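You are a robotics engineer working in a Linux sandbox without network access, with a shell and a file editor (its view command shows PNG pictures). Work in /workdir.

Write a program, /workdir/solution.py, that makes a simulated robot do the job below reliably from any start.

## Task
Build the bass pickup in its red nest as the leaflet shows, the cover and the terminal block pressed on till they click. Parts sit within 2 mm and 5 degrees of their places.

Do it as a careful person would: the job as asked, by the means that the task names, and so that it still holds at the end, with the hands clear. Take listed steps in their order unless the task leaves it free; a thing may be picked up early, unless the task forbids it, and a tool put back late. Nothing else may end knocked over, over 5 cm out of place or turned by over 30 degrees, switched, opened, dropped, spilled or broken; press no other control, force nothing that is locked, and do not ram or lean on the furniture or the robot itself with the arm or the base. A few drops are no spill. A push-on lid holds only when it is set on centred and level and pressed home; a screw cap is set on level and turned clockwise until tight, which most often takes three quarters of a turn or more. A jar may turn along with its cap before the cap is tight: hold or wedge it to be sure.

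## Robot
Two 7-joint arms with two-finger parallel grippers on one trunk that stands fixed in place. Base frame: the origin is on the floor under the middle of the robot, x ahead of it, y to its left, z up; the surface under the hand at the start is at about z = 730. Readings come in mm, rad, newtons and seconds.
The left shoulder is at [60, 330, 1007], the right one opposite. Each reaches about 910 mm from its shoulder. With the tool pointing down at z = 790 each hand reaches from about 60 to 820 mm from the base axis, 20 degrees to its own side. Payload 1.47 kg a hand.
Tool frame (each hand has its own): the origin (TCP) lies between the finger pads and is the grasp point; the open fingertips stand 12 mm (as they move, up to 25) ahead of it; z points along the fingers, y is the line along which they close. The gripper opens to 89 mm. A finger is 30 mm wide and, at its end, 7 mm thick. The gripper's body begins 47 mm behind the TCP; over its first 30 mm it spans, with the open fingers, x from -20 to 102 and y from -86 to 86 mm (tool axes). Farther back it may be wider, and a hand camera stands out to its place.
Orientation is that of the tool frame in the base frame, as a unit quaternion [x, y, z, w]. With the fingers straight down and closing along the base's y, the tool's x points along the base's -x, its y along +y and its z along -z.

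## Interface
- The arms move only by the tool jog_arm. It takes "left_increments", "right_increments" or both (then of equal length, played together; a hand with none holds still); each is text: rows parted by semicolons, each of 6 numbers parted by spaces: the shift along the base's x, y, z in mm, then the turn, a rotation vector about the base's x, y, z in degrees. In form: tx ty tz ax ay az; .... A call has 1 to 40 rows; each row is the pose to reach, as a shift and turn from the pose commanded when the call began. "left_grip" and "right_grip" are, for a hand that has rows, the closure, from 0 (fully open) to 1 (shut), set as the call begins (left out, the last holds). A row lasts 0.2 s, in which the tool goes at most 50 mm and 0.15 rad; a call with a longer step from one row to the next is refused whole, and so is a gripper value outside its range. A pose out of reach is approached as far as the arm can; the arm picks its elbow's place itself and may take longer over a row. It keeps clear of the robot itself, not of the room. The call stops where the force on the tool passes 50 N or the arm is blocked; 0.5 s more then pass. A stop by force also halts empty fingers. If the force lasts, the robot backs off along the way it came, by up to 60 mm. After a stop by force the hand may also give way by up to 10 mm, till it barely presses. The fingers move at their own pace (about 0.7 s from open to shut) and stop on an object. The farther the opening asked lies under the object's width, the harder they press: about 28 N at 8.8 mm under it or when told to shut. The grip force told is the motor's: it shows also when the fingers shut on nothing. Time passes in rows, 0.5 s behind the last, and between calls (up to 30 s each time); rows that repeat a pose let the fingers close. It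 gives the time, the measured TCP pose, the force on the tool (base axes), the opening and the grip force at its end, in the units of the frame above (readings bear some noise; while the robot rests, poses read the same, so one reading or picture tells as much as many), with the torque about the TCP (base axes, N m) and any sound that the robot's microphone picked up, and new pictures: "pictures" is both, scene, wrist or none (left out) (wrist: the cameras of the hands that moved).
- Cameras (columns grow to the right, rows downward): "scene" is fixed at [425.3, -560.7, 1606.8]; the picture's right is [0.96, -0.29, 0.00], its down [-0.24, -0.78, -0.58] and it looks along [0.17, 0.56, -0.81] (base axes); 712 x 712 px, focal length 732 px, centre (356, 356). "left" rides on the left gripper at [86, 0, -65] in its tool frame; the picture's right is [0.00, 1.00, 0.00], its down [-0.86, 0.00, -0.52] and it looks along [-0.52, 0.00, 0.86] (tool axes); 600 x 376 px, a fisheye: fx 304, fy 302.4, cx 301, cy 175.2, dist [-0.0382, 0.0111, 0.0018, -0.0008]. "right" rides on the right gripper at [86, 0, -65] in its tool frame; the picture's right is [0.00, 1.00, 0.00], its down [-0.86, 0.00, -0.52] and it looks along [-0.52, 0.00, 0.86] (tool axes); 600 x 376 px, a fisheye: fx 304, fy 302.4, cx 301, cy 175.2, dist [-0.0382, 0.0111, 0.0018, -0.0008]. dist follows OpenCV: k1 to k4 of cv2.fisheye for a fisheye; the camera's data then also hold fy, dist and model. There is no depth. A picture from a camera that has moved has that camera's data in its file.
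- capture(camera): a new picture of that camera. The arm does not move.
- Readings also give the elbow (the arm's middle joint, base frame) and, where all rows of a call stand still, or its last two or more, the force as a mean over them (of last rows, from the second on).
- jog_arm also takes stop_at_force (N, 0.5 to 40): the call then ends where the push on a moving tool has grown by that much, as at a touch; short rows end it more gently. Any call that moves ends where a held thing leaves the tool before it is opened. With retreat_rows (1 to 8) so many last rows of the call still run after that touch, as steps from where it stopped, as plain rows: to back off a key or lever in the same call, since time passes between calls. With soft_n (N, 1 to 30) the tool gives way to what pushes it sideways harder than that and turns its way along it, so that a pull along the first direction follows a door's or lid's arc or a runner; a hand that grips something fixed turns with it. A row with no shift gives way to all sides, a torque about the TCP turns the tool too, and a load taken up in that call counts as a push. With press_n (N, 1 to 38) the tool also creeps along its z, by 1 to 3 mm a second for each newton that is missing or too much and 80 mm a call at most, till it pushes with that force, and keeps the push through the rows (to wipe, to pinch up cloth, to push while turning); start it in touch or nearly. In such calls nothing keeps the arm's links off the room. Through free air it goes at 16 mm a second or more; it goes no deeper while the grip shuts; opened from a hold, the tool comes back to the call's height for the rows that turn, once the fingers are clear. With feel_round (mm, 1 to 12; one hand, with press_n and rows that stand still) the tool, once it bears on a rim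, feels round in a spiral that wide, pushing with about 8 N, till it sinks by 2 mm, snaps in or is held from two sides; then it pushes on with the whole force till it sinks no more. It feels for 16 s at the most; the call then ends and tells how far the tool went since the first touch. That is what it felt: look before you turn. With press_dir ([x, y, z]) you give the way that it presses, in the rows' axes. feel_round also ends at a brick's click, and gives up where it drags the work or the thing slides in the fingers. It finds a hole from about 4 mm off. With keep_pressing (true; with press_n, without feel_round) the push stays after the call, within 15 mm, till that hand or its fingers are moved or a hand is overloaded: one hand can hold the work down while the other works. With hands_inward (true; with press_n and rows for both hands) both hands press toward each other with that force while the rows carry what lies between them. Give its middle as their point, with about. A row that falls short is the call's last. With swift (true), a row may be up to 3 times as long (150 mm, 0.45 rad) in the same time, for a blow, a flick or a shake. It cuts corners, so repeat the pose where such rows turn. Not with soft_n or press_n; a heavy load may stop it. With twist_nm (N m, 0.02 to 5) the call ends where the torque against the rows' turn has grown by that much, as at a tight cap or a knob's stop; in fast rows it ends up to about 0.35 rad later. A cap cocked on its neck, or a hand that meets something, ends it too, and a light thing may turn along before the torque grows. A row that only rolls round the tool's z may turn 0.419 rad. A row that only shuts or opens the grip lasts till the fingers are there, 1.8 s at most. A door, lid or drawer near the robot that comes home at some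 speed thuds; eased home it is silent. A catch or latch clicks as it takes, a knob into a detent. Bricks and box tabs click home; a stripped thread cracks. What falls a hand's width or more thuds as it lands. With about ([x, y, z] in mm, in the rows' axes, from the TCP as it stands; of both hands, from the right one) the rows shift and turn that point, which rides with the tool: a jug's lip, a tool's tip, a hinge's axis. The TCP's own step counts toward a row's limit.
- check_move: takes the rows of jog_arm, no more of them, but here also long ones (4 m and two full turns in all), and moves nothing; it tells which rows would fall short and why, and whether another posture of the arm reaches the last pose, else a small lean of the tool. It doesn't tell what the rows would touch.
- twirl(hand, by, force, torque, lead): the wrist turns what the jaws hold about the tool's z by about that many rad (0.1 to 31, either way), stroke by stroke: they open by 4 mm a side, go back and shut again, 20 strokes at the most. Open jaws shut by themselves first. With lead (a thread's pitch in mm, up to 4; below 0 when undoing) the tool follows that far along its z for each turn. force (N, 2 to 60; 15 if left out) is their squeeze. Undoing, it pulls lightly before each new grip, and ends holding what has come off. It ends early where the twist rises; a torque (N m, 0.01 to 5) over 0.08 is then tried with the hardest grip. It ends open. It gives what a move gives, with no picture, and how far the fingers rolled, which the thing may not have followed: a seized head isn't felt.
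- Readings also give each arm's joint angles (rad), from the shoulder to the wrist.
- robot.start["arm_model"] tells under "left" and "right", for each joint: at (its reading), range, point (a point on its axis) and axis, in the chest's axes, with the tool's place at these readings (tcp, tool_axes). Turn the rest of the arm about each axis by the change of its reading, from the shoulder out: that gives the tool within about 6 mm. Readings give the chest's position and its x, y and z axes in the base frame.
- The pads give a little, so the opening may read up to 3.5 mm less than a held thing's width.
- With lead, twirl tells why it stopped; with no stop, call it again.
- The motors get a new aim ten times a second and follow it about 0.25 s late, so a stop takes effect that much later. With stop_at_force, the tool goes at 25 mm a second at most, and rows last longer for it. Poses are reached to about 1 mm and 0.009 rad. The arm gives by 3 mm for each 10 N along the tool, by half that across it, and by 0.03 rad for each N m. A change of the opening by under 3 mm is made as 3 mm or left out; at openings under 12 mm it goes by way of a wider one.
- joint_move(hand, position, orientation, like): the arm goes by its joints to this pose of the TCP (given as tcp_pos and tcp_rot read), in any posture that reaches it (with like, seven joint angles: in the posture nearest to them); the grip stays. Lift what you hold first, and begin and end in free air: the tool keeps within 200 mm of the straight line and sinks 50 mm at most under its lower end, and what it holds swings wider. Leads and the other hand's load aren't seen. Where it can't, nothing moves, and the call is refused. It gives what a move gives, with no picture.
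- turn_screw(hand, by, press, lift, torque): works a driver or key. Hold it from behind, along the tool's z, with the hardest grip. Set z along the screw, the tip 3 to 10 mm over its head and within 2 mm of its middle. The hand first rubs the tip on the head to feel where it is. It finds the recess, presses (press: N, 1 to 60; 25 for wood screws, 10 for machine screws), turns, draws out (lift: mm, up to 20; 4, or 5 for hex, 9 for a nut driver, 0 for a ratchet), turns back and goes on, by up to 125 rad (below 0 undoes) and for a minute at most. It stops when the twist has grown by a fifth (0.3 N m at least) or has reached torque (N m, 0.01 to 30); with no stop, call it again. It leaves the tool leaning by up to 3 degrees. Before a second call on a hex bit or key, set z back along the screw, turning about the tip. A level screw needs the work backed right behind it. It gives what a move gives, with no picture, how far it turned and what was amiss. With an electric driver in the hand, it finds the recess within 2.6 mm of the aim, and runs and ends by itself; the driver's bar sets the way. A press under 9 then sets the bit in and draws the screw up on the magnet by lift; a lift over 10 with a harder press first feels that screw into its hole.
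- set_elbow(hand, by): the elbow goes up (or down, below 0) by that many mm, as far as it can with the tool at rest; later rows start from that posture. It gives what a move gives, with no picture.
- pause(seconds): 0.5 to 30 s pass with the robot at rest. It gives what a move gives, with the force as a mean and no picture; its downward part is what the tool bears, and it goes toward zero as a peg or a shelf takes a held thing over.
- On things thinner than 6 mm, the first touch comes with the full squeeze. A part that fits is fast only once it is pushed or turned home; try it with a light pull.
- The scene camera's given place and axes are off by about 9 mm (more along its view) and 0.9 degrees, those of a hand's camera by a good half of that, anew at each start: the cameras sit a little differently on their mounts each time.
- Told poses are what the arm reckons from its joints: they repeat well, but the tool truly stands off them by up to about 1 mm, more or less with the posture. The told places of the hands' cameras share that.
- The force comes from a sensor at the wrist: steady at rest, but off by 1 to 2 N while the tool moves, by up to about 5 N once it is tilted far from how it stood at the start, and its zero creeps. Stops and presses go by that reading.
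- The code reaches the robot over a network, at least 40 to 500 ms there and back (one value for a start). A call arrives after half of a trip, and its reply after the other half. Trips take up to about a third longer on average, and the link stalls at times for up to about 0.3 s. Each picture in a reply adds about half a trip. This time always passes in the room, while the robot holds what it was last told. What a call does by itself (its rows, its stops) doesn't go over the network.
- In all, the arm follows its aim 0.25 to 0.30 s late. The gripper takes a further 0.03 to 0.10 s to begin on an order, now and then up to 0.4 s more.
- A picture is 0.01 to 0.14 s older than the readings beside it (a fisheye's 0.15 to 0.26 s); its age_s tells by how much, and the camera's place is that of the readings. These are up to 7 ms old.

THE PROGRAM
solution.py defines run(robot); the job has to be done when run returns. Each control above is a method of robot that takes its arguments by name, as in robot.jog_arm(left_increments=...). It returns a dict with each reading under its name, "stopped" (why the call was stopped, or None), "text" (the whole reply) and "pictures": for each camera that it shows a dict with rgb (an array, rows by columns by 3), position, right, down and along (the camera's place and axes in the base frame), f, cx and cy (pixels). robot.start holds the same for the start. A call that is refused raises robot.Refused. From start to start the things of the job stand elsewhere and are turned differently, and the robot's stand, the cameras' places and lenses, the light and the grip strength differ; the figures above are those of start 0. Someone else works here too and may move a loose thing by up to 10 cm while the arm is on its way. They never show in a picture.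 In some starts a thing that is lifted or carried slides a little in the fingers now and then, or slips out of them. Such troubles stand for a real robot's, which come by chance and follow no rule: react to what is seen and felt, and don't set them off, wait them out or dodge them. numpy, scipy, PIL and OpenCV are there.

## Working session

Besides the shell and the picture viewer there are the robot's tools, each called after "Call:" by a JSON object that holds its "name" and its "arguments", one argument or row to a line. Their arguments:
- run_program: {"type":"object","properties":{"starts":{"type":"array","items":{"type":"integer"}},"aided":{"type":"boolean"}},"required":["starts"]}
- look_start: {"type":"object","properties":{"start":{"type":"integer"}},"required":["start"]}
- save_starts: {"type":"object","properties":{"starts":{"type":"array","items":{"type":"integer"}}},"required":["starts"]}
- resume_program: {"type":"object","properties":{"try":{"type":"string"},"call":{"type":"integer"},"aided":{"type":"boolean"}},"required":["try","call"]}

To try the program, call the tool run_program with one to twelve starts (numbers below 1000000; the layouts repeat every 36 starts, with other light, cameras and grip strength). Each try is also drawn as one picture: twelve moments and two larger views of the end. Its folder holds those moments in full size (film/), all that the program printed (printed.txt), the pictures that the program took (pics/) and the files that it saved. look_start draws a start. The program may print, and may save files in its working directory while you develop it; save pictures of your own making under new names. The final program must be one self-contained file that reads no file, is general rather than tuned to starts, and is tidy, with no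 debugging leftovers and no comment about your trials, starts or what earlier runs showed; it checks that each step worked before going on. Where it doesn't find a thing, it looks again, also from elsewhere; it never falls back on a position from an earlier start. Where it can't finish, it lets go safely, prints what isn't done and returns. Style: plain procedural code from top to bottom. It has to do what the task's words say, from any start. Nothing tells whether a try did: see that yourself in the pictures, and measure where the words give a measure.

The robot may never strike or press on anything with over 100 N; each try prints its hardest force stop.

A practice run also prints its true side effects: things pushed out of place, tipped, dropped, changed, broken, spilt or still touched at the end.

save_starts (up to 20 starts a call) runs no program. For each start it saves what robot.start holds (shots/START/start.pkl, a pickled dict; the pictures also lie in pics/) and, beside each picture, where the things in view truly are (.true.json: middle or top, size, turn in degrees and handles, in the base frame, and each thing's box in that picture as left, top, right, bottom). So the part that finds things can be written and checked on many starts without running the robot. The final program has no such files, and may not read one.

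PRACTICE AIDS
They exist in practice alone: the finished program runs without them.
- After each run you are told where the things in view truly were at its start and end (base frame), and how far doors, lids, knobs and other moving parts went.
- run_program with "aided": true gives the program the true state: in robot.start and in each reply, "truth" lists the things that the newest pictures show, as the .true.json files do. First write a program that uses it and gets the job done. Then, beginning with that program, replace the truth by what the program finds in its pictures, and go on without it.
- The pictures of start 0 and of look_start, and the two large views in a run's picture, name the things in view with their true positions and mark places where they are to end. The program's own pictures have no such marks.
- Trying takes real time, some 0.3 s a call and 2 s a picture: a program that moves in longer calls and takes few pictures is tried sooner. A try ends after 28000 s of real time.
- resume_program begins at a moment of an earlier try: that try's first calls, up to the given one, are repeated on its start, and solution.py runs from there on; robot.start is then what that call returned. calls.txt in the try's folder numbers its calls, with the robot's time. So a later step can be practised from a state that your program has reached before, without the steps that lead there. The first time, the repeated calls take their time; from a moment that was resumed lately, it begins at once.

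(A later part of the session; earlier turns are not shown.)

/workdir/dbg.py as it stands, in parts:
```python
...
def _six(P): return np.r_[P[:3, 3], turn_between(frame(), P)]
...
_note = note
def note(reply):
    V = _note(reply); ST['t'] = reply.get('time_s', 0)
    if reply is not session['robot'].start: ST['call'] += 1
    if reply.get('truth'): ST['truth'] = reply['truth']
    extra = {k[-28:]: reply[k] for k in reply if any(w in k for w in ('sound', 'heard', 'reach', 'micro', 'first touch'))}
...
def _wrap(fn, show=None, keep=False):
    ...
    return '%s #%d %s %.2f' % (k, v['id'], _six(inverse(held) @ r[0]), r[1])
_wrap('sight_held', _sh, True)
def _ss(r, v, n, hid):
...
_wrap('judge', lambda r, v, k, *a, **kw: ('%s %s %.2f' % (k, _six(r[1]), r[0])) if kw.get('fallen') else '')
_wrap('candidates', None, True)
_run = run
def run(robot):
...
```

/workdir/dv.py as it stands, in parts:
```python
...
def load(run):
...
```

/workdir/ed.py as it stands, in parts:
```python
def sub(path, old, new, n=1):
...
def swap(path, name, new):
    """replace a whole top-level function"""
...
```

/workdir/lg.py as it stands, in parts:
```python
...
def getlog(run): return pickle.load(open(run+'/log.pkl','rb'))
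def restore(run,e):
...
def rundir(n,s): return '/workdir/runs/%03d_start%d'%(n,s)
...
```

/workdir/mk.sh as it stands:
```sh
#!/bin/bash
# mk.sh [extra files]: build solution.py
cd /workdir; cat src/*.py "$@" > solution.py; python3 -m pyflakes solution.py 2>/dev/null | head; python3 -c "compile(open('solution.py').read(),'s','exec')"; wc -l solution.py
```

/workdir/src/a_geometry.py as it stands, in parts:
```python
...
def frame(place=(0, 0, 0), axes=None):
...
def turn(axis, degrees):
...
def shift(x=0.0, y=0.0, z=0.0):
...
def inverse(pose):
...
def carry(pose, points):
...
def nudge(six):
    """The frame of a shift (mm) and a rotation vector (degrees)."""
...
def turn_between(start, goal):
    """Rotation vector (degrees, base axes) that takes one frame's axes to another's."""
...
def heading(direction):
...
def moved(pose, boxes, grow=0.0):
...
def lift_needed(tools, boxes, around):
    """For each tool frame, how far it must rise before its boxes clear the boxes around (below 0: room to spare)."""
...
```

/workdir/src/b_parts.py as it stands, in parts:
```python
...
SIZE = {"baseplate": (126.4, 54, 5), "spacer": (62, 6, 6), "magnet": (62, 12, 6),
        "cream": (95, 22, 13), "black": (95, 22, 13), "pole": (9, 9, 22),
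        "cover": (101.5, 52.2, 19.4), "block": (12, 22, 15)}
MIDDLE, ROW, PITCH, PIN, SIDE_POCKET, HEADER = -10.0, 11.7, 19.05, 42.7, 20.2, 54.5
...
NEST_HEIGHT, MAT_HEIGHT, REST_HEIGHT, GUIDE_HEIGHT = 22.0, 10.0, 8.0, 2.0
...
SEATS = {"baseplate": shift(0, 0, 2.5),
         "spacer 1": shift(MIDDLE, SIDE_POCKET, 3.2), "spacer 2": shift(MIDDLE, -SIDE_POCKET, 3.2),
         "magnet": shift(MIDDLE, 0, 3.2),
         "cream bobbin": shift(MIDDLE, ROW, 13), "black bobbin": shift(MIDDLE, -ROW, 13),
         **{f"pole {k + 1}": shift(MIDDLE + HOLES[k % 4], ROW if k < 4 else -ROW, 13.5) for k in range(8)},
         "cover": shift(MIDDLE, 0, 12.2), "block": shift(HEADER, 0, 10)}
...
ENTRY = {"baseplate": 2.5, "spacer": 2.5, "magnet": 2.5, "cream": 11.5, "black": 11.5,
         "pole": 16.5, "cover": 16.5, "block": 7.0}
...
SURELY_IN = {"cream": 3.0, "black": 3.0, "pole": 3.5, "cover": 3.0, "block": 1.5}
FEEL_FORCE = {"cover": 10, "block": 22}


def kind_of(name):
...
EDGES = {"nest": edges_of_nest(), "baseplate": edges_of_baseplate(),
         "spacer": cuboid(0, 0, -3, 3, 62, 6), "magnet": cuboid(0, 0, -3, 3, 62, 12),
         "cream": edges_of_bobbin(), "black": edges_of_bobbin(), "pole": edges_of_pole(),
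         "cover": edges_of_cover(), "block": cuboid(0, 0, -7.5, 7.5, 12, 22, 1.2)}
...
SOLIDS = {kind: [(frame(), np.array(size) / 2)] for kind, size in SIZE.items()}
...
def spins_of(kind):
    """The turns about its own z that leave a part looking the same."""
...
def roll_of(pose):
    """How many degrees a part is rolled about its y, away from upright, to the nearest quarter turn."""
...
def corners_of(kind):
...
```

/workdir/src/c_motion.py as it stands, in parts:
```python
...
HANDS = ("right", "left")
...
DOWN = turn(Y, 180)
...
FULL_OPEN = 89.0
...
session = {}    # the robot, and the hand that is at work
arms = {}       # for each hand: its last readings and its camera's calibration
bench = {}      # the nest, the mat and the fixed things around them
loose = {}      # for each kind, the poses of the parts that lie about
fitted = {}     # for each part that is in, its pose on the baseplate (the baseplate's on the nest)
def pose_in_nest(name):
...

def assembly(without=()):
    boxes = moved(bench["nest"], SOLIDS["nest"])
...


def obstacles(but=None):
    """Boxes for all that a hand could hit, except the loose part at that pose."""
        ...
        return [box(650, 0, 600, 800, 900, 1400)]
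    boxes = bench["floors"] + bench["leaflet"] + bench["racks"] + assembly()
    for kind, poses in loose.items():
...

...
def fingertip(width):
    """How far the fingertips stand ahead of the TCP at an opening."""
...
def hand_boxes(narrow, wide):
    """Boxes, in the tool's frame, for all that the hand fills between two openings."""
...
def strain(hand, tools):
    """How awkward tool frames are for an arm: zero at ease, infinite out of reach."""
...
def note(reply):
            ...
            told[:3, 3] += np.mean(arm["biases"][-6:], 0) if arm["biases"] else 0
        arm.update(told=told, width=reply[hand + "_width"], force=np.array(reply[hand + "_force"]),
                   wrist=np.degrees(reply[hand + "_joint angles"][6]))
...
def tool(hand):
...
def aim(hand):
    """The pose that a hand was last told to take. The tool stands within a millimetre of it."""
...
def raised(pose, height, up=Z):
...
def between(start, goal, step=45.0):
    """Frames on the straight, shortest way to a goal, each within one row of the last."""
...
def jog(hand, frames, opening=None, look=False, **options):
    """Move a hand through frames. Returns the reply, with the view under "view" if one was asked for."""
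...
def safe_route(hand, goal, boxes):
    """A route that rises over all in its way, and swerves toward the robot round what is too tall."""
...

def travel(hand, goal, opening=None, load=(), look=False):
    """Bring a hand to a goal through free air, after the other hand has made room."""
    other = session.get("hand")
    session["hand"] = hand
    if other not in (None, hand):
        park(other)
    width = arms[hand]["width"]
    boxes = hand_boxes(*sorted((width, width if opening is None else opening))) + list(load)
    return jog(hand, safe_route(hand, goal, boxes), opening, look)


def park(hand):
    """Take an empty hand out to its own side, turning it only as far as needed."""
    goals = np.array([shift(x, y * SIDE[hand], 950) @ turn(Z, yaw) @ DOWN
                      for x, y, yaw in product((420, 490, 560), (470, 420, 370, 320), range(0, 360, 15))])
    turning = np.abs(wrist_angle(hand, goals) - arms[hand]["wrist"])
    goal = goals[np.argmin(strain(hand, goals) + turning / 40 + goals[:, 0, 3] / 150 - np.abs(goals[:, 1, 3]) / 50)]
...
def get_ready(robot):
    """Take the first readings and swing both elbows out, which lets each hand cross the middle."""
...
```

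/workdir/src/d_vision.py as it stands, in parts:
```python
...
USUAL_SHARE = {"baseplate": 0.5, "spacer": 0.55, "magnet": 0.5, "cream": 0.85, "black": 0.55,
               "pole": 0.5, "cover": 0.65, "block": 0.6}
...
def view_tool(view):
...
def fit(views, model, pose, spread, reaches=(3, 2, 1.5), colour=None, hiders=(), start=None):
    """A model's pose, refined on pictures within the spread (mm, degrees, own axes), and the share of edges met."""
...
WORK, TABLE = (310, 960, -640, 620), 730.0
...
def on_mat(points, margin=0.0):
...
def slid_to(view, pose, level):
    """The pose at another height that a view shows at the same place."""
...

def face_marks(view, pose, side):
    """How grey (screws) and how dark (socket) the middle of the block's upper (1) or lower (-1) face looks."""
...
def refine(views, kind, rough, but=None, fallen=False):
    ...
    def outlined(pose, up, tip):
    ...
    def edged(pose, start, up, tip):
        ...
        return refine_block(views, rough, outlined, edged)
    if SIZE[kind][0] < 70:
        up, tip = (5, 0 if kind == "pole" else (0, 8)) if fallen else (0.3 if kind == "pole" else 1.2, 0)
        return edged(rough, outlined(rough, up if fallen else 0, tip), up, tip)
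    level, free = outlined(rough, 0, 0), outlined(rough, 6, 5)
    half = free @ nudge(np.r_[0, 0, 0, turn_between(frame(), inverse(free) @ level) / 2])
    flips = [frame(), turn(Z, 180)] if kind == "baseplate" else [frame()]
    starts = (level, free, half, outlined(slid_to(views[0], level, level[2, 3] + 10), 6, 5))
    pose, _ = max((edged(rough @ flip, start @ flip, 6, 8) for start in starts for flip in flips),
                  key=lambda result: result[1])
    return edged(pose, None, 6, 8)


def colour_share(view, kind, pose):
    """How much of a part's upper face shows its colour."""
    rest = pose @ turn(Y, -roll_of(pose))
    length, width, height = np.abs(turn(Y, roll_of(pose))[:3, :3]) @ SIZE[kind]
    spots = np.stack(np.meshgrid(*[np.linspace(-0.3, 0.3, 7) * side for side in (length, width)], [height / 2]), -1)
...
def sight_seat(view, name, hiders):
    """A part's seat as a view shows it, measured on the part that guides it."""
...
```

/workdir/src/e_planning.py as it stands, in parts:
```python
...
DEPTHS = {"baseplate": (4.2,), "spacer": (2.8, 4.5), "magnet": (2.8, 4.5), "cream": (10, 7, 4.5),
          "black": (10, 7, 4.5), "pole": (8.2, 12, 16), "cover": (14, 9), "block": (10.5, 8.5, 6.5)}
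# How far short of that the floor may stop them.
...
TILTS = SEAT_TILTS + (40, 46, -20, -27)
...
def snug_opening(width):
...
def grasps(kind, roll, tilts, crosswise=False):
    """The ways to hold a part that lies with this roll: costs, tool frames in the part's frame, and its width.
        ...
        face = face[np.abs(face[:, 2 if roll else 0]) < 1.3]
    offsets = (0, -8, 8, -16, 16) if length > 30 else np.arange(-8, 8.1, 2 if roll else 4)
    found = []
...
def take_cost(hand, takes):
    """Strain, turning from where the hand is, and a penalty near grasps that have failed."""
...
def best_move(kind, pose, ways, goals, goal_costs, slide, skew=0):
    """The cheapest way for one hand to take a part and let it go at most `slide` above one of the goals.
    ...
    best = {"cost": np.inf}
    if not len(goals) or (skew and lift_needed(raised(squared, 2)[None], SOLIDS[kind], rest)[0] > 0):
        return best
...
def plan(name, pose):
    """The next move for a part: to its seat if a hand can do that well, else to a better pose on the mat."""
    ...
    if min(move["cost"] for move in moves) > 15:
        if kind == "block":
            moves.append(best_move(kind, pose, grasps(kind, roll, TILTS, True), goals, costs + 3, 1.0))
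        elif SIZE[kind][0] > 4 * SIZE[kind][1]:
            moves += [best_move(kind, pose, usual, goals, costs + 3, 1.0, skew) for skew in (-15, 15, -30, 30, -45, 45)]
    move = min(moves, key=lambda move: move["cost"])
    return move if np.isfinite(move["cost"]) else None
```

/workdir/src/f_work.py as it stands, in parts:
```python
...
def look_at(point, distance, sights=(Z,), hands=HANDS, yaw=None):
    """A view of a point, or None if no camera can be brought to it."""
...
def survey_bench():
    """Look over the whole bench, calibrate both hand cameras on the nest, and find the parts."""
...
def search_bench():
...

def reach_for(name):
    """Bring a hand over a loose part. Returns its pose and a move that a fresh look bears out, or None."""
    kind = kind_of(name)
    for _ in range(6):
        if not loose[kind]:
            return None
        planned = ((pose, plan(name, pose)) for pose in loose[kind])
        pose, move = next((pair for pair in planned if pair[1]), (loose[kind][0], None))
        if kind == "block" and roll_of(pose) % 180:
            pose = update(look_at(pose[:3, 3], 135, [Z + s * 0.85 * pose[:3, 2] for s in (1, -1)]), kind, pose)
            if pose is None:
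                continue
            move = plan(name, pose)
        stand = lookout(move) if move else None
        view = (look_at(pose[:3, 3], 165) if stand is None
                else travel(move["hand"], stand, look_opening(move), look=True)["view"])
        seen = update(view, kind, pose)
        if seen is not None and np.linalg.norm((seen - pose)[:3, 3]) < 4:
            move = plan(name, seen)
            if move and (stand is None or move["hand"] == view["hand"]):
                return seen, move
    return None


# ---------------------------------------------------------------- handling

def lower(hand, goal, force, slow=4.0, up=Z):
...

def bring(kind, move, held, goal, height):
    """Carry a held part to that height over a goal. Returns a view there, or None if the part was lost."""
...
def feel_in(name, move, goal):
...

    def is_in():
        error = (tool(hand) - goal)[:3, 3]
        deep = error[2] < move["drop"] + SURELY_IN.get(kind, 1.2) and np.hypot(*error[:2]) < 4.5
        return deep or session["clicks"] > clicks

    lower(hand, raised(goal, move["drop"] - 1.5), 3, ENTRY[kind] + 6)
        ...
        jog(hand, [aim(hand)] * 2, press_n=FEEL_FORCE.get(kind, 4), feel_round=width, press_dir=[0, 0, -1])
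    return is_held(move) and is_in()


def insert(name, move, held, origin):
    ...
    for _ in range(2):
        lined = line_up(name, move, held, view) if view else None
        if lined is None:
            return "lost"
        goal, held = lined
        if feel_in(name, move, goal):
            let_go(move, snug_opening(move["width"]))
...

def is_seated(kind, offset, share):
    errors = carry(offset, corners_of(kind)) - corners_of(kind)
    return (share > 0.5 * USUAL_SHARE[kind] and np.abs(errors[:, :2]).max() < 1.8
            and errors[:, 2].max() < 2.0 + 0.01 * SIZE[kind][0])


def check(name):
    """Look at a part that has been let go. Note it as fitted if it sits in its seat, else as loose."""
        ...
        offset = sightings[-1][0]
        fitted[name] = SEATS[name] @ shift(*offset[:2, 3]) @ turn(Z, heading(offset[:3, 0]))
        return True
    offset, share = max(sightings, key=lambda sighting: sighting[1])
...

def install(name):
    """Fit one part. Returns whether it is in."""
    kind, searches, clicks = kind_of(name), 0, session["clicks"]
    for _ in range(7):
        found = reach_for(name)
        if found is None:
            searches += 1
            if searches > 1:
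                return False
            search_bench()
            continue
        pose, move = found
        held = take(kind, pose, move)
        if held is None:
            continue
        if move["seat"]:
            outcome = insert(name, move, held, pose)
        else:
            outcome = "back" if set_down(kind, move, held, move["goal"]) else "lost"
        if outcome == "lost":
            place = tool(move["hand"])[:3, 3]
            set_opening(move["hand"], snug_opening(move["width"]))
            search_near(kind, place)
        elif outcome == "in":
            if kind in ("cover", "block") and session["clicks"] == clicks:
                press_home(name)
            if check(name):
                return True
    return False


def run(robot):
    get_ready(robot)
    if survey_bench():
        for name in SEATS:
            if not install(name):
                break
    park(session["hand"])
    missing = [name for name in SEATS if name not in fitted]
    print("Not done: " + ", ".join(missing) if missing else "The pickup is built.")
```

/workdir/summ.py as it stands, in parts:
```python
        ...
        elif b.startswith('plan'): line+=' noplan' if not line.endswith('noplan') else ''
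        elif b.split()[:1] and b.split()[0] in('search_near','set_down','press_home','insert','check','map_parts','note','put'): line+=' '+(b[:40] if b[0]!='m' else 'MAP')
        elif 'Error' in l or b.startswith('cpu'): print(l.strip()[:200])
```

```bash
cd /workdir && cat > p1.py <<'EOF'
from ed import *
# --- obstacles
swap('c_motion.py','assembly','''
def assembly(berths={}):
    """Boxes for the nest and all that is in it, some kinds with a berth around them."""
    boxes = moved(bench["nest"], SOLIDS["nest"])
    for name in fitted:
        boxes += moved(pose_in_nest(name), SOLIDS[kind_of(name)], berths.get(kind_of(name), 0) * (X + Y))
    return boxes
''')
sub('c_motion.py','bench["racks"] + assembly()','bench["racks"] + assembly({"pole": 0.7, "cover": 3.5})')
sub('e_planning.py','np.arange(-8, 8.1, 2 if roll else 4)','np.arange(-8, 8.1, 2 if roll or kind == "block" else 4)')
sub('e_planning.py','lift_needed(raised(squared, 2)[None], SOLIDS[kind], rest)[0] > 0','lift_needed(raised(squared, 2)[None], SOLIDS[kind], rest[2:])[0] > 0')
# --- flat poses
sub('d_vision.py','''def face_marks(''','''def laid_flat(view, kind, pose):
    """The pose that a view shows at the same place, lying flat on the table, the mat or a rest, whichever is nearest."""
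    levels = bench["nest"][2, 3] - NEST_HEIGHT + SIZE[kind][2] / 2 + np.array([-MAT_HEIGHT, 0, REST_HEIGHT])
    return slid_to(view, frame(pose[:3, 3]) @ turn(Z, heading(pose[:3, 0])), levels[np.abs(levels - pose[2, 3]).argmin()])


def face_marks(''')
sub('d_vision.py','''    if SIZE[kind][0] < 70:
        up, tip = (5, 0 if kind == "pole" else (0, 8)) if fallen else (0.3 if kind == "pole" else 1.2, 0)
        return edged(rough, outlined(rough, up if fallen else 0, tip), up, tip)
    level, free = outlined(rough, 0, 0), outlined(rough, 6, 5)
    half = free @ nudge(np.r_[0, 0, 0, turn_between(frame(), inverse(free) @ level) / 2])
    flips = [frame(), turn(Z, 180)] if kind == "baseplate" else [frame()]
    starts = (level, free, half, outlined(slid_to(views[0], level, level[2, 3] + 10), 6, 5))
    pose, _ = max((edged(rough @ flip, start @ flip, 6, 8) for start in starts for flip in flips),
                  key=lambda result: result[1])
    return edged(pose, None, 6, 8)
''','''    if SIZE[kind][0] < 70:
        up, tip = (5, 0 if kind == "pole" else (0, 8)) if fallen else (0, 0)
        pose, share = edged(rough, outlined(rough, up, tip), up, tip)
        if kind == "pole" or not fallen:
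            return pose, share
    else:
        level, free = outlined(rough, 0, 0), outlined(rough, 6, 5)
        half = free @ nudge(np.r_[0, 0, 0, turn_between(frame(), inverse(free) @ level) / 2])
        flips = [frame(), turn(Z, 180)] if kind == "baseplate" else [frame()]
        starts = (level, free, half, outlined(slid_to(views[0], level, level[2, 3] + 10), 6, 5))
        pose, _ = max((edged(rough @ flip, start @ flip, 6, 8) for start in starts for flip in flips),
                      key=lambda result: result[1])
        pose, share = edged(pose, None, 6, 8)
    flat, flat_share = edged(laid_flat(views[0], kind, pose), None, 0, 0)
    return (flat if flat_share > 0.77 * share and abs(flat[2, 3] - pose[2, 3]) < 3.5 else pose), share
''')
swap('d_vision.py','sight_held','''
def sight_held(view, kind, grasped):
    """A held part's pose in the tool's frame, and the share of its edges met. It may have slid since it was grasped."""
    spread = {"pole": [2, 0.4, 0.5, 0.2, 0.5, 0], "block": [1, 0.4, 0.7, 0.2, 0.5, 1], "spacer": [1, 0.4, 1, 0.3, 0.5, 1],
              "magnet": [1, 0.4, 1, 0.3, 0.5, 1]}.get(kind, [2, 0.4, 1.5, 0.7, 1.5, 1])
    pads = shift(z=fingertip(view["width"]) - 3)

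    def slid(x, z, angle):
        prior = view_tool(view) @ pads @ shift(x, 0, z) @ turn(Y, angle) @ inverse(pads) @ grasped
        pose, share = fit([view], EDGES[kind], prior, spread, (6, 4, 3, 2, 1.5, 1.5))
        return inverse(view_tool(view)) @ pose, share

    pose, share = slid(0, 0, 0)
    if share < 0.75 * USUAL_SHARE[kind]:
        steps = product(range(-12, 13, 4) if SIZE[kind][0] > 50 else (-4, 0, 4), (0, 3), (-12, -6, 0, 6, 12))
        far, far_share = max((slid(*step) for step in steps), key=lambda result: result[1])
        if far_share > share + 0.3 * USUAL_SHARE[kind]:
            return far, far_share
    return pose, share
''')
EOF
python3 p1.py && ./mk.sh dbg.py && cat dv.py | head -1 && ls -la lib.py && cat > t26.py <<'EOF'
exec(open('/workdir/t22.py').read().split("if __name__=='__main__':\n    K=")[0])
O=ev('new',sight_held,list(SIZE))
for k,(Q,E,P,S) in O.items():
    for r,e,p,s in zip(Q,E,P,S):
        if np.abs(e).max()>2 or np.abs(p).max()>2.5: print(r['run'][-3:],k,r['id'],e,p,'%.2f'%s,r['t']['tilt'],'prior',r['W'][:3,:3].T@(r['prior']-r['true']))
EOF
python3 t26.py
```

```text
1721 solution.py
exec(open('/workdir/lib.py').read())
-rw-r--r-- 1 agent agent 211 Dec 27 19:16 lib.py
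new            baseplate n27 mean [-0.15 -0.19] sd [0.45 0.37] max [1.07 0.95] n>1.5 0 rot sd [0.35 0.25 0.11] share 0.48 min 0.41
new             spacer n53 mean [-0.4   0.55] sd [0.79 0.73] max [2.11 2.73] n>1.5 5 rot sd [0.01 2.29 0.24] share 0.54 min 0.43
new             magnet n23 mean [-0.29  0.45] sd [0.32 0.52] max [1.08 1.72] n>1.5 0 rot sd [0.   0.02 0.1 ] share 0.56 min 0.44
new              cream n28 mean [ 0.32 -0.18] sd [0.48 0.48] max [1.68 1.31] n>1.5 1 rot sd [0.08 0.38 0.76] share 0.90 min 0.82
new              black n21 mean [ 0.58 -0.43] sd [0.65 0.76] max [1.77 1.5 ] n>1.5 2 rot sd [0.14 0.58 0.24] share 0.43 min 0.25
new               pole n146 mean [ 0.02 -0.27] sd [0.42 0.65] max [1.13 3.5 ] n>1.5 0 rot sd [0.01 0.08 0.  ] share 0.56 min 0.29
new              cover n15 mean [-0.39  0.52] sd [0.34 0.23] max [0.97 0.85] n>1.5 0 rot sd [0.15 0.4  0.27] share 0.63 min 0.50
new              block n84 mean [-0.17  0.19] sd [1.16 1.07] max [5.88 3.74] n>1.5 10 rot sd [0.01 3.1  0.19] share 0.61 min 0.39
155 spacer 50 [-2.11 -0.37  2.73] [0.   0.05 0.1 ] 0.64 1 prior [-0.92 -0.31  3.33]
155 spacer 51 [-2.08 -0.26  2.24] [0.   0.06 0.11] 0.61 1 prior [-0.88 -0.19  2.87]
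157 spacer 68 [-1.35 -0.37 -0.41] [ -0.02 -12.     0.05] 0.71 6 prior [-0.56 -0.34 -0.37]
160 spacer 65 [-0.36  0.4  -0.7 ] [  0.05 -12.    -0.35] 0.71 7 prior [ 0.66  0.29 -0.66]
159 pole 131 [ 1.    0.11 -3.05] [-0.   -0.02 -0.  ] 0.42 2 prior [ 1.97 -0.06 -2.76]
159 pole 132 [ 0.74 -0.03 -2.93] [-0.   -0.01 -0.  ] 0.48 2 prior [ 1.67 -0.28 -2.65]
159 pole 133 [ 0.85 -0.55 -3.5 ] [ 0.   -0.04  0.  ] 0.44 2 prior [ 1.83 -0.71 -3.21]
159 pole 161 [ 0.68  0.02 -2.83] [ 0.01 -0.03 -0.  ] 0.48 1 prior [ 1.25  0.03 -2.66]
159 pole 162 [ 1.    0.07 -2.72] [ 0.01 -0.01  0.  ] 0.41 1 prior [ 1.59  0.13 -2.56]
154 block 302 [-2.46 -0.01  2.54] [ 0.02 -5.78  0.17] 0.71 3 prior [ 1.07 -0.01 -0.48]
154 block 322 [ 1.39 -0.2  -0.39] [-0.    5.97 -0.27] 0.72 1 prior [ 0.88 -0.2  -0.16]
154 block 334 [-2.04 -0.3   3.32] [-0.    5.83  0.45] 0.74 3 prior [ 1.86 -0.3   0.41]
154 block 352 [-2.62 -0.68  3.22] [ 0.   -5.8   0.09] 0.72 3 prior [ 1.03 -0.68  0.19]
154 block 353 [-2.15  0.18  2.62] [ 0.   -5.77  0.13] 0.76 3 prior [ 1.52  0.18 -0.46]
154 block 359 [-2.2  -0.34  2.8 ] [ 0.01 -5.8   0.06] 0.82 2 prior [ 1.45 -0.34 -0.19]
154 block 378 [ 1.12 -0.02 -0.5 ] [0.01 5.92 0.27] 0.61 3 prior [ 1.48 -0.02 -0.18]
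154 block 379 [ 0.9  -0.46 -0.22] [0.01 5.97 0.37] 0.72 3 prior [ 1.36 -0.46  0.04]
154 block 380 [ 1.51 -0.11 -0.33] [0.   6.04 0.27] 0.79 3 prior [ 1.7  -0.11  0.1 ]
156 block 273 [ 0.23  0.03 -0.11] [0.01 5.79 0.11] 0.56 6 prior [-0.34  0.03  0.41]
156 block 279 [-0.09 -0.4   0.25] [ 0.01  5.99 -0.13] 0.84 4 prior [-0.45 -0.4   0.87]
160 block 281 [-0.48 -0.05 -0.43] [ 0.02 -5.74  0.14] 0.62 0 prior [-0.33 -0.05 -0.3 ]
160 block 306 [-2.25  0.05  3.55] [-0.   12.05  0.03] 0.57 1 prior [0.68 0.05 0.04]
160 block 381 [5.88 0.41 3.74] [ -0.01 -12.13   0.18] 0.52 2 prior [0.53 0.41 0.29]
160 block 382 [-0.36  0.56  0.04] [ 0.   -5.94  0.3 ] 0.75 3 prior [0.13 0.56 0.65]
160 block 401 [ 0.18 -0.47 -0.33] [0.02 5.86 0.01] 0.64 0 prior [ 0.22 -0.47 -0.2 ]
161 block 256 [-2.    0.04  2.13] [-0.01 -0.03  0.52] 0.74 87 prior [-2.08  0.04 -1.57]
161 block 283 [-3.3   0.15  2.87] [ 0.01  5.86 -0.08] 0.67 1 prior [ 0.68  0.08 -0.78]
```

```bash
cd /workdir && cat > p2.py <<'EOF'
from ed import *
swap('d_vision.py','sight_held','''
def sight_held(view, kind, grasped):
    """A held part's pose in the tool's frame, and the share of its edges met. It may have slid since it was grasped."""
    spread = {"pole": [2, 0.4, 0.5, 0.2, 0.5, 0], "block": [1, 0.4, 0.7, 0.2, 0.5, 1], "spacer": [1, 0.4, 1, 3, 0.5, 1],
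              "magnet": [1, 0.4, 1, 1, 0.5, 1]}.get(kind, [2, 0.4, 1.5, 0.7, 1.5, 1])
    pads = shift(z=fingertip(view["width"]) - 3)

    def slid(x, z, angle):
        prior = view_tool(view) @ pads @ shift(x, 0, z) @ turn(Y, angle) @ inverse(pads) @ grasped
        pose, share = fit([view], EDGES[kind], prior, spread, (6, 4, 3, 2, 1.5, 1.5))
        return inverse(view_tool(view)) @ pose, share

    pose, share = slid(0, 0, 0)
    if SIZE[kind][0] > 70 and share < 0.75 * USUAL_SHARE[kind]:
        steps = product(range(-12, 13, 4), (0, 4), (-8, 0, 8))
        far, far_share = max((slid(*step) for step in steps), key=lambda result: result[1])
        if far_share > share + 0.3 * USUAL_SHARE[kind]:
            return far, far_share
    return pose, share
''')
EOF
python3 p2.py && ./mk.sh dbg.py && python3 t26.py
```

```text
1721 solution.py
new            baseplate n27 mean [-0.15 -0.19] sd [0.45 0.37] max [1.07 0.95] n>1.5 0 rot sd [0.35 0.25 0.11] share 0.48 min 0.41
new             spacer n53 mean [-0.36  0.55] sd [0.79 0.73] max [2.11 2.73] n>1.5 5 rot sd [0.34 0.03 0.24] share 0.53 min 0.36
new             magnet n23 mean [-0.29  0.45] sd [0.32 0.52] max [1.08 1.72] n>1.5 0 rot sd [0.03 0.02 0.1 ] share 0.56 min 0.44
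new              cream n28 mean [ 0.32 -0.18] sd [0.48 0.48] max [1.68 1.31] n>1.5 1 rot sd [0.08 0.38 0.76] share 0.90 min 0.82
new              black n21 mean [ 0.58 -0.43] sd [0.65 0.76] max [1.77 1.5 ] n>1.5 2 rot sd [0.14 0.58 0.24] share 0.43 min 0.25
new               pole n146 mean [ 0.02 -0.27] sd [0.42 0.65] max [1.13 3.5 ] n>1.5 0 rot sd [0.01 0.08 0.  ] share 0.56 min 0.29
new              cover n15 mean [-0.39  0.52] sd [0.34 0.23] max [0.97 0.85] n>1.5 0 rot sd [0.15 0.4  0.27] share 0.63 min 0.50
new              block n84 mean [-0.04 -0.17] sd [0.7 0.5] max [2.06 1.56] n>1.5 2 rot sd [0.01 0.13 0.17] share 0.56 min 0.18
155 spacer 50 [-2.11 -0.36  2.73] [0.45 0.06 0.08] 0.64 1 prior [-0.92 -0.31  3.33]
155 spacer 51 [-2.09 -0.25  2.24] [0.38 0.06 0.09] 0.62 1 prior [-0.88 -0.19  2.87]
159 pole 131 [ 1.    0.11 -3.05] [-0.   -0.02 -0.  ] 0.42 2 prior [ 1.97 -0.06 -2.76]
159 pole 132 [ 0.74 -0.03 -2.93] [-0.   -0.01 -0.  ] 0.48 2 prior [ 1.67 -0.28 -2.65]
159 pole 133 [ 0.85 -0.55 -3.5 ] [ 0.   -0.04  0.  ] 0.44 2 prior [ 1.83 -0.71 -3.21]
159 pole 161 [ 0.68  0.02 -2.83] [ 0.01 -0.03 -0.  ] 0.48 1 prior [ 1.25  0.03 -2.66]
159 pole 162 [ 1.    0.07 -2.72] [ 0.01 -0.01  0.  ] 0.41 1 prior [ 1.59  0.13 -2.56]
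161 block 256 [-2.06  0.16 -1.56] [ 0.    0.01 -0.03] 0.18 87 prior [-2.08  0.04 -1.57]
```

```bash
cd /workdir && cat > p3.py <<'EOF'
from ed import *
sub('d_vision.py','''"block": [1, 0.4, 0.7, 0.2, 0.5, 1], "spacer": [1, 0.4, 1, 3, 0.5, 1],
              "magnet": [1, 0.4, 1, 1, 0.5, 1]}.get(kind, [2, 0.4, 1.5, 0.7, 1.5, 1])''','''"block": [1, 0.4, 0.7, 0.2, 0.5, 1]}.get(
        kind, [2, 0.4, 1.5, 0.7, 1.5, 1] if SIZE[kind][0] > 70 else [1, 0.4, 1, 1, 0.5, 1])''')
sub('b_parts.py','''"cover": (101.5, 52.2, 19.4), "block": (12, 22, 15)}''','''"cover": (101.5, 52.2, 19.4), "block": (12, 22, 15), "pair of pins": (3, 26.4, 15)}''')
sub('e_planning.py','''"cover": (14, 9), "block": (10.5, 8.5, 6.5)}''','''"cover": (14, 9), "block": (10.5, 8.5, 6.5),
          "pair of pins": (11,)}''')
sub('e_planning.py','''        if kind == "block":
            moves.append(best_move(kind, pose, grasps(kind, roll, TILTS, True), goals, costs + 3, 1.0))
''','''        if kind == "block":
            moves.append(best_move(kind, pose, grasps(kind, roll, TILTS, True), goals, costs + 3, 1.0))
        elif kind == "baseplate":
            hold_costs, holds, width = grasps("pair of pins", 0, TILTS)
            moves += [best_move(kind, pose, (hold_costs, shift(MIDDLE + end, 0, 10) @ holds, width), goals, costs + 3, 1.0)
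                      for end in (PIN, -PIN)]
''')
open('src/e_planning.py','a').write('''

def plan_drag(kind, pose):
    """A hand, a frame for its shut fingertips on a part, and a level shift that brings the part into the clear."""
    rest = obstacles(but=pose)[2:]
    _, holds, width = grasps(kind, roll_of(pose), (0,))
    ways = []
    for angle, length in product(range(0, 360, 20), (20, 35, 50, 80)):
        way = length * turn(Z, angle)[:3, 0]
        path = np.array([frame(way * part) @ pose for part in (0.25, 0.5, 0.75, 1)])
        bumps = lift_needed(path, moved(frame(), SOLIDS[kind][:1], -1), rest)
        cramped = lift_needed(path[-1] @ holds[:1], hand_boxes(width, min(width + 40, FULL_OPEN)), rest)
        falls = on_mat(pose[:3, 3]) and not on_mat(path[-1][:3, 3], 25)
        ways.append((np.maximum(np.r_[bumps, cramped], 0).sum() + 20 * falls + length / 15 + way[0] / 40, way))
    way = min(ways, key=lambda choice: choice[0])[1]
    rested = pose @ turn(Y, -roll_of(pose))
    top = (np.abs(turn(Y, roll_of(pose))[:3, :3]) @ SIZE[kind])[2] / 2
    spots = [carry(rested, (part * SIZE[kind][0], 0, top)) for part in (0, -0.15, 0.15)]
    presses = [(3 * k + tilt / 5, frame(spot) @ turn(Z, yaw) @ turn(Y, tilt) @ DOWN @ shift(15 * np.sign(tilt), 0, -fingertip(0)))
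               for k, spot in enumerate(spots) for tilt in (0, 12, 24, 36) for yaw in range(0, 360, 15)]
    costs, presses = map(np.array, zip(*presses))
    blocked = np.maximum(lift_needed(presses, hand_boxes(0, 0), rest + moved(pose, SOLIDS[kind][1:], 1.0)),
                         lift_needed(frame(way) @ presses, hand_boxes(0, 0), rest))
    costs = np.array([take_cost(hand, presses) + strain(hand, frame(way) @ presses) + costs + 10 * np.maximum(blocked, 0)
                      for hand in HANDS])
    h, p = np.unravel_index(costs.argmin(), costs.shape)
    return (HANDS[h], presses[p], way) if np.isfinite(costs[h, p]) else None
''')
swap('f_work.py','reach_for','''
def reach_for(name):
    """Bring a hand over a loose part. Returns the pose and the move that a fresh look bears out.

    The pose is None if no such part is found, the move if no hand can grasp it."""
    kind = kind_of(name)
    for _ in range(6):
        if not loose[kind]:
            break
        planned = ((pose, plan(name, pose)) for pose in loose[kind])
        pose, move = next((pair for pair in planned if pair[1]), (loose[kind][0], None))
        if kind == "block" and roll_of(pose) % 180:
            pose = update(look_at(pose[:3, 3], 135, [Z + s * 0.85 * pose[:3, 2] for s in (1, -1)]), kind, pose)
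            if pose is None:
                continue
            move = plan(name, pose)
        stand = lookout(move) if move else None
        view = (look_at(pose[:3, 3], 165) if stand is None
                else travel(move["hand"], stand, look_opening(move), look=True)["view"])
        seen = update(view, kind, pose)
        if seen is not None and np.linalg.norm((seen - pose)[:3, 3]) < 4:
            fresh = plan(name, seen)
            if (stand is None or fresh["hand"] == view["hand"]) if fresh else move is None:
                return seen, fresh
    return None, None
''')
sub('f_work.py','''def bring(kind''','''def drag(kind, pose):
    """Slide a part that can't be grasped into the clear, with the fingertips on its top. Returns where it may be now."""
    planned = plan_drag(kind, pose)
    if planned is None:
        return pose[:3, 3]
    hand, press, way = planned
    travel(hand, raised(press, 25), 0)
    lower(hand, raised(press, -4), 2, 12)
    jog(hand, between(aim(hand), frame(way) @ aim(hand), 2.1), press_n=4, press_dir=[0, 0, -1])
    rise(hand, 32)
    session["failed"].append(press)
    return pose[:3, 3] + way


def bring(kind''')
swap('f_work.py','line_up','''
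def line_up(name, move, grasped, view):
    """Bring a held part exactly over its seat, just clear of what guides it.

    Returns the tool frame that would seat it, or None if it was lost."""
    kind, hand = kind_of(name), move["hand"]
    for look in range(4):
        held, _ = sight_held(view, kind, grasped)
        part = view_tool(view) @ held
        seats = sight_seat(view, name, moved(part, SOLIDS[kind], 0.7)) @ spins_of(kind)
        seat = max(seats, key=lambda pose: np.sum(pose[:3, :3] * part[:3, :3]))
        errors = carry(part, corners_of(kind)) - carry(raised(seat, ENTRY[kind] + 3), corners_of(kind))
        done = look == 3 or np.linalg.norm(errors, axis=1).max() < 2
        over = raised(seat @ inverse(held), ENTRY[kind] + 3)
        view = jog(hand, between(aim(hand), over, 4), look=not done)["view"]
        if not is_held(move):
            return None
        if done:
            return seat @ inverse(held)
''')
sub('f_work.py','''        lined = line_up(name, move, held, view) if view else None
        if lined is None:
            return "lost"
        goal, held = lined
''','''        goal = line_up(name, move, held, view) if view else None
        if goal is None:
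            return "lost"
''')
swap('f_work.py','is_seated','''
def is_seated(kind, offset, share):
    """Whether a sighting shows a part in its seat. One that should have clicked gets less room."""
    errors = carry(offset, corners_of(kind)) - corners_of(kind)
    return (share > 0.5 * USUAL_SHARE[kind] and np.abs(errors[:, :2]).max() < 1.8
            and errors[:, 2].max() < (1.2 if kind in CLICKING else 2.0 + 0.01 * SIZE[kind][0]))
''')
sub('f_work.py','''        fitted[name] = SEATS[name] @ shift(*offset[:2, 3]) @ turn(Z, heading(offset[:3, 0]))
''','''        fitted[name] = (SEATS[name] @ shift(*np.clip(offset[:2, 3], -0.8, 0.8))
                        @ turn(Z, np.clip(heading(offset[:3, 0]), -1, 1)))
''')
sub('b_parts.py','''FEEL_FORCE = {"cover": 10, "block": 22}
''','''FEEL_FORCE = {"cover": 10, "block": 22}
CLICKING = ("cover", "block")
''')
swap('f_work.py','install','''
def install(name):
    """Fit one part. Returns whether it is in."""
    kind, searches, misses = kind_of(name), 0, 0
    for _ in range(10):
        pose, move = reach_for(name)
        if pose is None:
            searches += 1
            if searches > 2:
                return False
            if not search_near(kind, bench["nest"][:3, 3]):
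                search_bench()
            continue
        if move is None or misses == 2:
            place, misses = drag(kind, pose), 0
            forget(kind, pose)
            search_near(kind, place)
            continue
        held, clicks = take(kind, pose, move), session["clicks"]
        if held is None:
            misses += 1
            forget(kind, pose)
            search_near(kind, pose[:3, 3])
            continue
        if move["seat"]:
            outcome = insert(name, move, held, pose)
        else:
            outcome = "back" if set_down(kind, move, held, move["goal"]) else "lost"
        if outcome == "lost":
            place = tool(move["hand"])[:3, 3]
            set_opening(move["hand"], snug_opening(move["width"]))
            search_near(kind, place)
        elif outcome == "in":
            if kind in CLICKING and (session["clicks"] > clicks or press_home(name)):
                fitted[name] = SEATS[name]
                return True
            if check(name):
                return True
    return False
''')
EOF
python3 p3.py && ./mk.sh dbg.py && cat lib.py dev_world.py | head -60; cat t21.py
```

```text
1780 solution.py
import glob as _g
for _f in sorted(_g.glob('/workdir/src/*.py')): exec(compile(open(_f).read(),_f,'exec'))
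exec(open('/workdir/dev_world.py').read())
np.set_printoptions(precision=2,suppress=True,linewidth=200)
# development helper: fill the world model from the truth list
def world_from_truth(T):
    mag=[t for t in T if t['name']=='bar magnet'][0]['centre']
    n=np.array([mag[0]+25.5,mag[1]-191.3,761.7])
    bench['nest']=shift(*n)@turn(Z,-90)
    bench['floors']=[box(650,0,600,729.7,1200,2000),box(n[0]+130,n[1],729.7,739.7,600,800)]
    bench['racks']=[box(n[0]-15,n[1]-238,740,748,24,154),box(n[0]+40,n[1]-238,740,748,24,154),
        box(n[0]-110,n[1]+170,740,748,44,10),box(n[0]-110,n[1]+240,740,748,44,10)]
    bench['leaflet']=[(shift(n[0]+160,n[1],740)@turn(Y,30)@shift(50,0,150),np.array([50,210,150.]))]
    loose.clear(); fitted.clear()
    g=level_grid(WORK,743,2.0); bench['bare']=np.float32(2*ndimage.distance_transform_edt(on_mat(g)))
    for t in T:
        k=truth_kind(t)
        if k: loose.setdefault(k,[]).append(truth_pose(t))
def truth_kind(t):
    for w,k in (('baseplate','baseplate'),('magnet','magnet'),('spacer','spacer'),('black','black'),('cream','cream'),('pole','pole'),('cover','cover'),('block','block')):
        if w in t['name']: return k
def truth_pose(t):
    k=truth_kind(t); c=np.array(t['centre'],float); yaw=t['yaw']
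    if k=='baseplate': return shift(c[0],c[1],max(c[2]-7.5,742.2))@turn(Z,yaw)
    if k=='pole' and t['tilt']>45: return shift(c[0],c[1],734.2)@turn(Y,90)
    if k=='block':
        r=t['tilt']; return shift(c[0],c[1],t['foot_top_z'][0]-.3+(6 if r==90 else 7.5))@turn(Z,yaw+180)@turn(Y,r)
    if t['tilt']>1: return shift(c[0],c[1],max(c[2],739.7+SIZE[k][2]/2))@turn(Z,yaw)
    return shift(c[0],c[1],t['foot_top_z'][0]-.3+SIZE[k][2]/2)@turn(Z,yaw)
exec(open('/workdir/lg.py').read())
run=rundir(16,162); L=getlog(run)
M=[e for e in L if e['fn']=='map_parts'][0]
e=[e for e in L if e['fn']=='plan' and e['result'] is None][1]; name,pose=restore(run,e); bench['bare']=M['bare'].astype(np.float32)
session.update(failed=[],hand=e['hand']); kind='black'; pose=loose['black'][0]
print(pose[:3,3],heading(pose[:3,0]),'leaflet foot',carry(bench['leaflet'][0][0],[-60,0,-170]),bench['leaflet'][0][1],[ (c[:3,3],h) for c,h in bench['racks']])
rest=obstacles(but=pose)
for skew in (-45,-30,30,45,52):
    sq=pose@turn(Z,skew); costs,holds,w=grasps(kind,0,TILTS); takes=sq@holds
    wide=min(w/np.cos(np.radians(skew))+36*abs(np.tan(np.radians(skew)))+10,89)
    for h in HANDS:
        st=np.isfinite(take_cost(h,takes))
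        print(skew,h,'turnable',lift_needed(raised(sq,2)[None],SOLIDS[kind],rest)[0].round(1),'reach',st.sum(),'leaf ok',(st&(lift_needed(takes,hand_boxes(w,wide),bench['leaflet'])<-.4)).sum(),'nest ok',(st&(lift_needed(takes,hand_boxes(w,wide),assembly())<-.4)).sum(),'all',(st&(lift_needed(takes,hand_boxes(w,wide),rest[2:])<-.4)).sum())
```

```bash
cd /workdir && python3 - <<'EOF'
from ed import *
sub('f_work.py','''    def is_in():
        error = (tool(hand) - goal)[:3, 3]
        deep = error[2] < move["drop"] + SURELY_IN.get(kind, 1.2) and np.hypot(*error[:2]) < 4.5
        return deep or session["clicks"] > clicks
''','''    def is_in():
        error = (tool(hand) - goal)[:3, 3]
        deep = error[2] < move["drop"] + SURELY_IN.get(kind, 1.2) and np.hypot(*error[:2]) < 4.5
        return (deep and is_held(move)) or session["clicks"] > clicks
''')
sub('f_work.py','    return is_held(move) and is_in()\n','    return is_in()\n')
EOF
./mk.sh dbg.py; cat > t27.py <<'EOF'
exec(open('/workdir/lg.py').read())
for s in (152,162):
    run=rundir(16,s); L=getlog(run)
    M=[e for e in L if e['fn']=='map_parts'][0]
    e=[e for e in L if e['fn']=='plan' and e['result'] is None][1]; name,pose=restore(run,e); bench['bare']=M['bare'].astype(np.float32)
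    session.update(failed=[],hand=e['hand']); kind=kind_of(name); pose=loose[kind][0]
    t0=time.process_time(); m=plan(name,pose); t1=time.process_time()
    print(s,name,pose[:3,3],turn_between(frame(),pose),None if m is None else {k:(v if np.ndim(v)<2 else np.r_[v[:3,3],v[:3,2]]) for k,v in m.items()},'%.1fs'%(t1-t0))
    d=plan_drag(kind,pose); print('  drag',d and (d[0],d[1][:3,3],d[1][:3,2],d[2]),'%.1fs'%(time.process_time()-t1), 'nest',bench['nest'][:3,3])
EOF
python3 t27.py
```

```text
1780 solution.py
152 baseplate [599.48  85.1  756.59] [ 26.61 -26.81 -85.52] {'cost': np.float64(4.580236367154167), 'hand': 'left', 'take': array([582.45,  52.22, 783.16,   0.56,   0.01,  -0.83]), 'grasp': array([32.7 , -0.  , 31.74, -0.  ,  0.  , -1.  ]), 'width': np.float64(26.4), 'opening': np.float64(36.4), 'goal': array([550.  , -50.  , 741.85,   0.  ,   0.  ,   1.  ]), 'drop': np.float64(0.0), 'seat': False} 0.2s
  drag ('left', array([598.07,  85.08, 783.31]), array([ 0.,  0., -1.]), array([-20.,   0.,   0.])) 0.0s nest [653.23  72.85 761.35]
162 black bobbin [806.25 105.63 744.2 ] [-1.92 -3.8  76.86] {'cost': np.float64(16.53497807115694), 'hand': 'left', 'take': array([803.32, 108.46, 772.98,   0.19,  -0.41,  -0.89]), 'grasp': array([ 3.38,  0.  , 28.87, -0.44,  0.  , -0.9 ]), 'width': np.float64(22.0), 'opening': np.float64(56.18802153517006), 'goal': array([580.  ,  50.  , 746.37,   0.  ,   0.  ,   1.  ]), 'drop': np.float64(0.0), 'seat': False} 0.1s
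  drag ('left', array([808.99, 103.71, 779.31]), array([ 0.35, -0.2 , -0.91]), array([-10.  , -17.32,   0.  ])) 0.0s nest [702.61  23.06 761.87]
```

```bash
cd /workdir && cat > p4.py <<'EOF'
from ed import *
swap('c_motion.py','travel','''
def travel(hand, goal, opening=None, load=(), look=False):
    """Bring a hand to a goal through free air, after the other hand has made room. It stops if its load falls."""
    other = session.get("hand")
    session["hand"] = hand
    if other not in (None, hand):
        park(other)
    width = arms[hand]["width"]
    boxes = hand_boxes(*sorted((width, width if opening is None else opening))) + list(load)
    for _ in range(3):
        reply = jog(hand, safe_route(hand, goal, boxes), opening, look)
        if not reply["stopped"] or (load and arms[hand]["width"] < width - 2.5):
            return reply
        jog(hand, between(aim(hand), frame((-15, 0, 35)) @ aim(hand), 10))
    raise RuntimeError(reply["stopped"])
''')
sub('c_motion.py','''width=reply[hand + "_width"], force=np.array(reply[hand + "_force"]),''','''width=reply[hand + "_width"], squeeze=reply[hand + "_gripper_force"],''')
swap('f_work.py','run','''
def stand_clear(hand):
    """Put down whatever a hand still holds, and take the hand away from the work."""
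    if arms[hand]["squeeze"] > 8 and arms[hand]["width"] > 2:
        lower(hand, raised(aim(hand), TABLE - aim(hand)[2, 3]), 3)
        set_opening(hand, arms[hand]["width"] + 8)
        rise(hand, 32)
    park(hand)


def run(robot):
    try:
        get_ready(robot)
        if survey_bench():
            for name in SEATS:
                if not install(name):
                    break
    except (robot.Refused, RuntimeError) as trouble:
        print("Had to stop:", trouble)
    if "hand" in session:
        stand_clear(session["hand"])
    missing = [name for name in SEATS if name not in fitted]
    print("Not done: " + ", ".join(missing) if missing else "The pickup is built.")
''')
s=open('dbg.py').read()
s=s.replace("""    V = _note(reply); ST['t']""","""    V = _note(reply)
    for h in arms: arms[h]['force'] = np.array(reply[h + '_force'])
    ST['t']""")
s=s.replace("_wrap('candidates', None, True)","_wrap('candidates', None, True)\n_wrap('plan_drag', lambda r, k, p: '%s at %s: %s' % (k, _six(p), r and (r[0], _six(r[1]), r[2])), True)")
open('dbg.py','w').write(s)
s=open('summ.py').read().replace("'map_parts','note'","'map_parts','plan_drag','DROP','note'")
open('summ.py','w').write(s)
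EOF
python3 p4.py
cat > flips.py <<'EOF'


def run(robot):
    get_ready(robot)
    survey_bench()
    fitted["baseplate"] = SEATS["baseplate"]
    for name in ("pole 1", "block"):
        kind = kind_of(name)
        for _ in range(7):
            lying = [p for p in loose[kind] if roll_of(p)]
            if not lying:
                break
            keep = [p for p in loose[kind] if not roll_of(p)]
            loose[kind] = lying + keep
            pose, move = reach_for(name)
            if pose is None or move is None or move["seat"]:
                break
            held = take(kind, pose, move)
            if held is None:
                forget(kind, pose); search_near(kind, pose[:3, 3]); continue
            if not set_down(kind, move, held, move["goal"]):
                search_near(kind, tool(move["hand"])[:3, 3]); continue
            update(look_at(loose[kind][0][:3, 3], 165), kind, loose[kind][0])
    stand_clear(session["hand"])
EOF
./mk.sh flips.py dbg.py; grep -n "gripper_force" -r runs/016_start153/calls.txt | head -2; python3 -c "
import pickle; d=pickle.load(open('shots/0/start.pkl','rb')) if __import__('os').path.exists('shots/0/start.pkl') else None; print(d and list(d))"; ls shots | head -3
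```

```text
1825 solution.py
['stopped', 'text', 'time_s', 'left_tcp_pos', 'left_tcp_rot', 'left_force', 'left_torque', 'left_width', 'left_gripper_force', 'left_joint angles', 'left_elbow', 'right_tcp_pos', 'right_tcp_rot', 'right_force', 'right_torque', 'right_width', 'right_gripper_force', 'right_joint angles', 'right_elbow', 'chest position', 'chest axes', 'pictures', 'arm_model']
0
1
10
```

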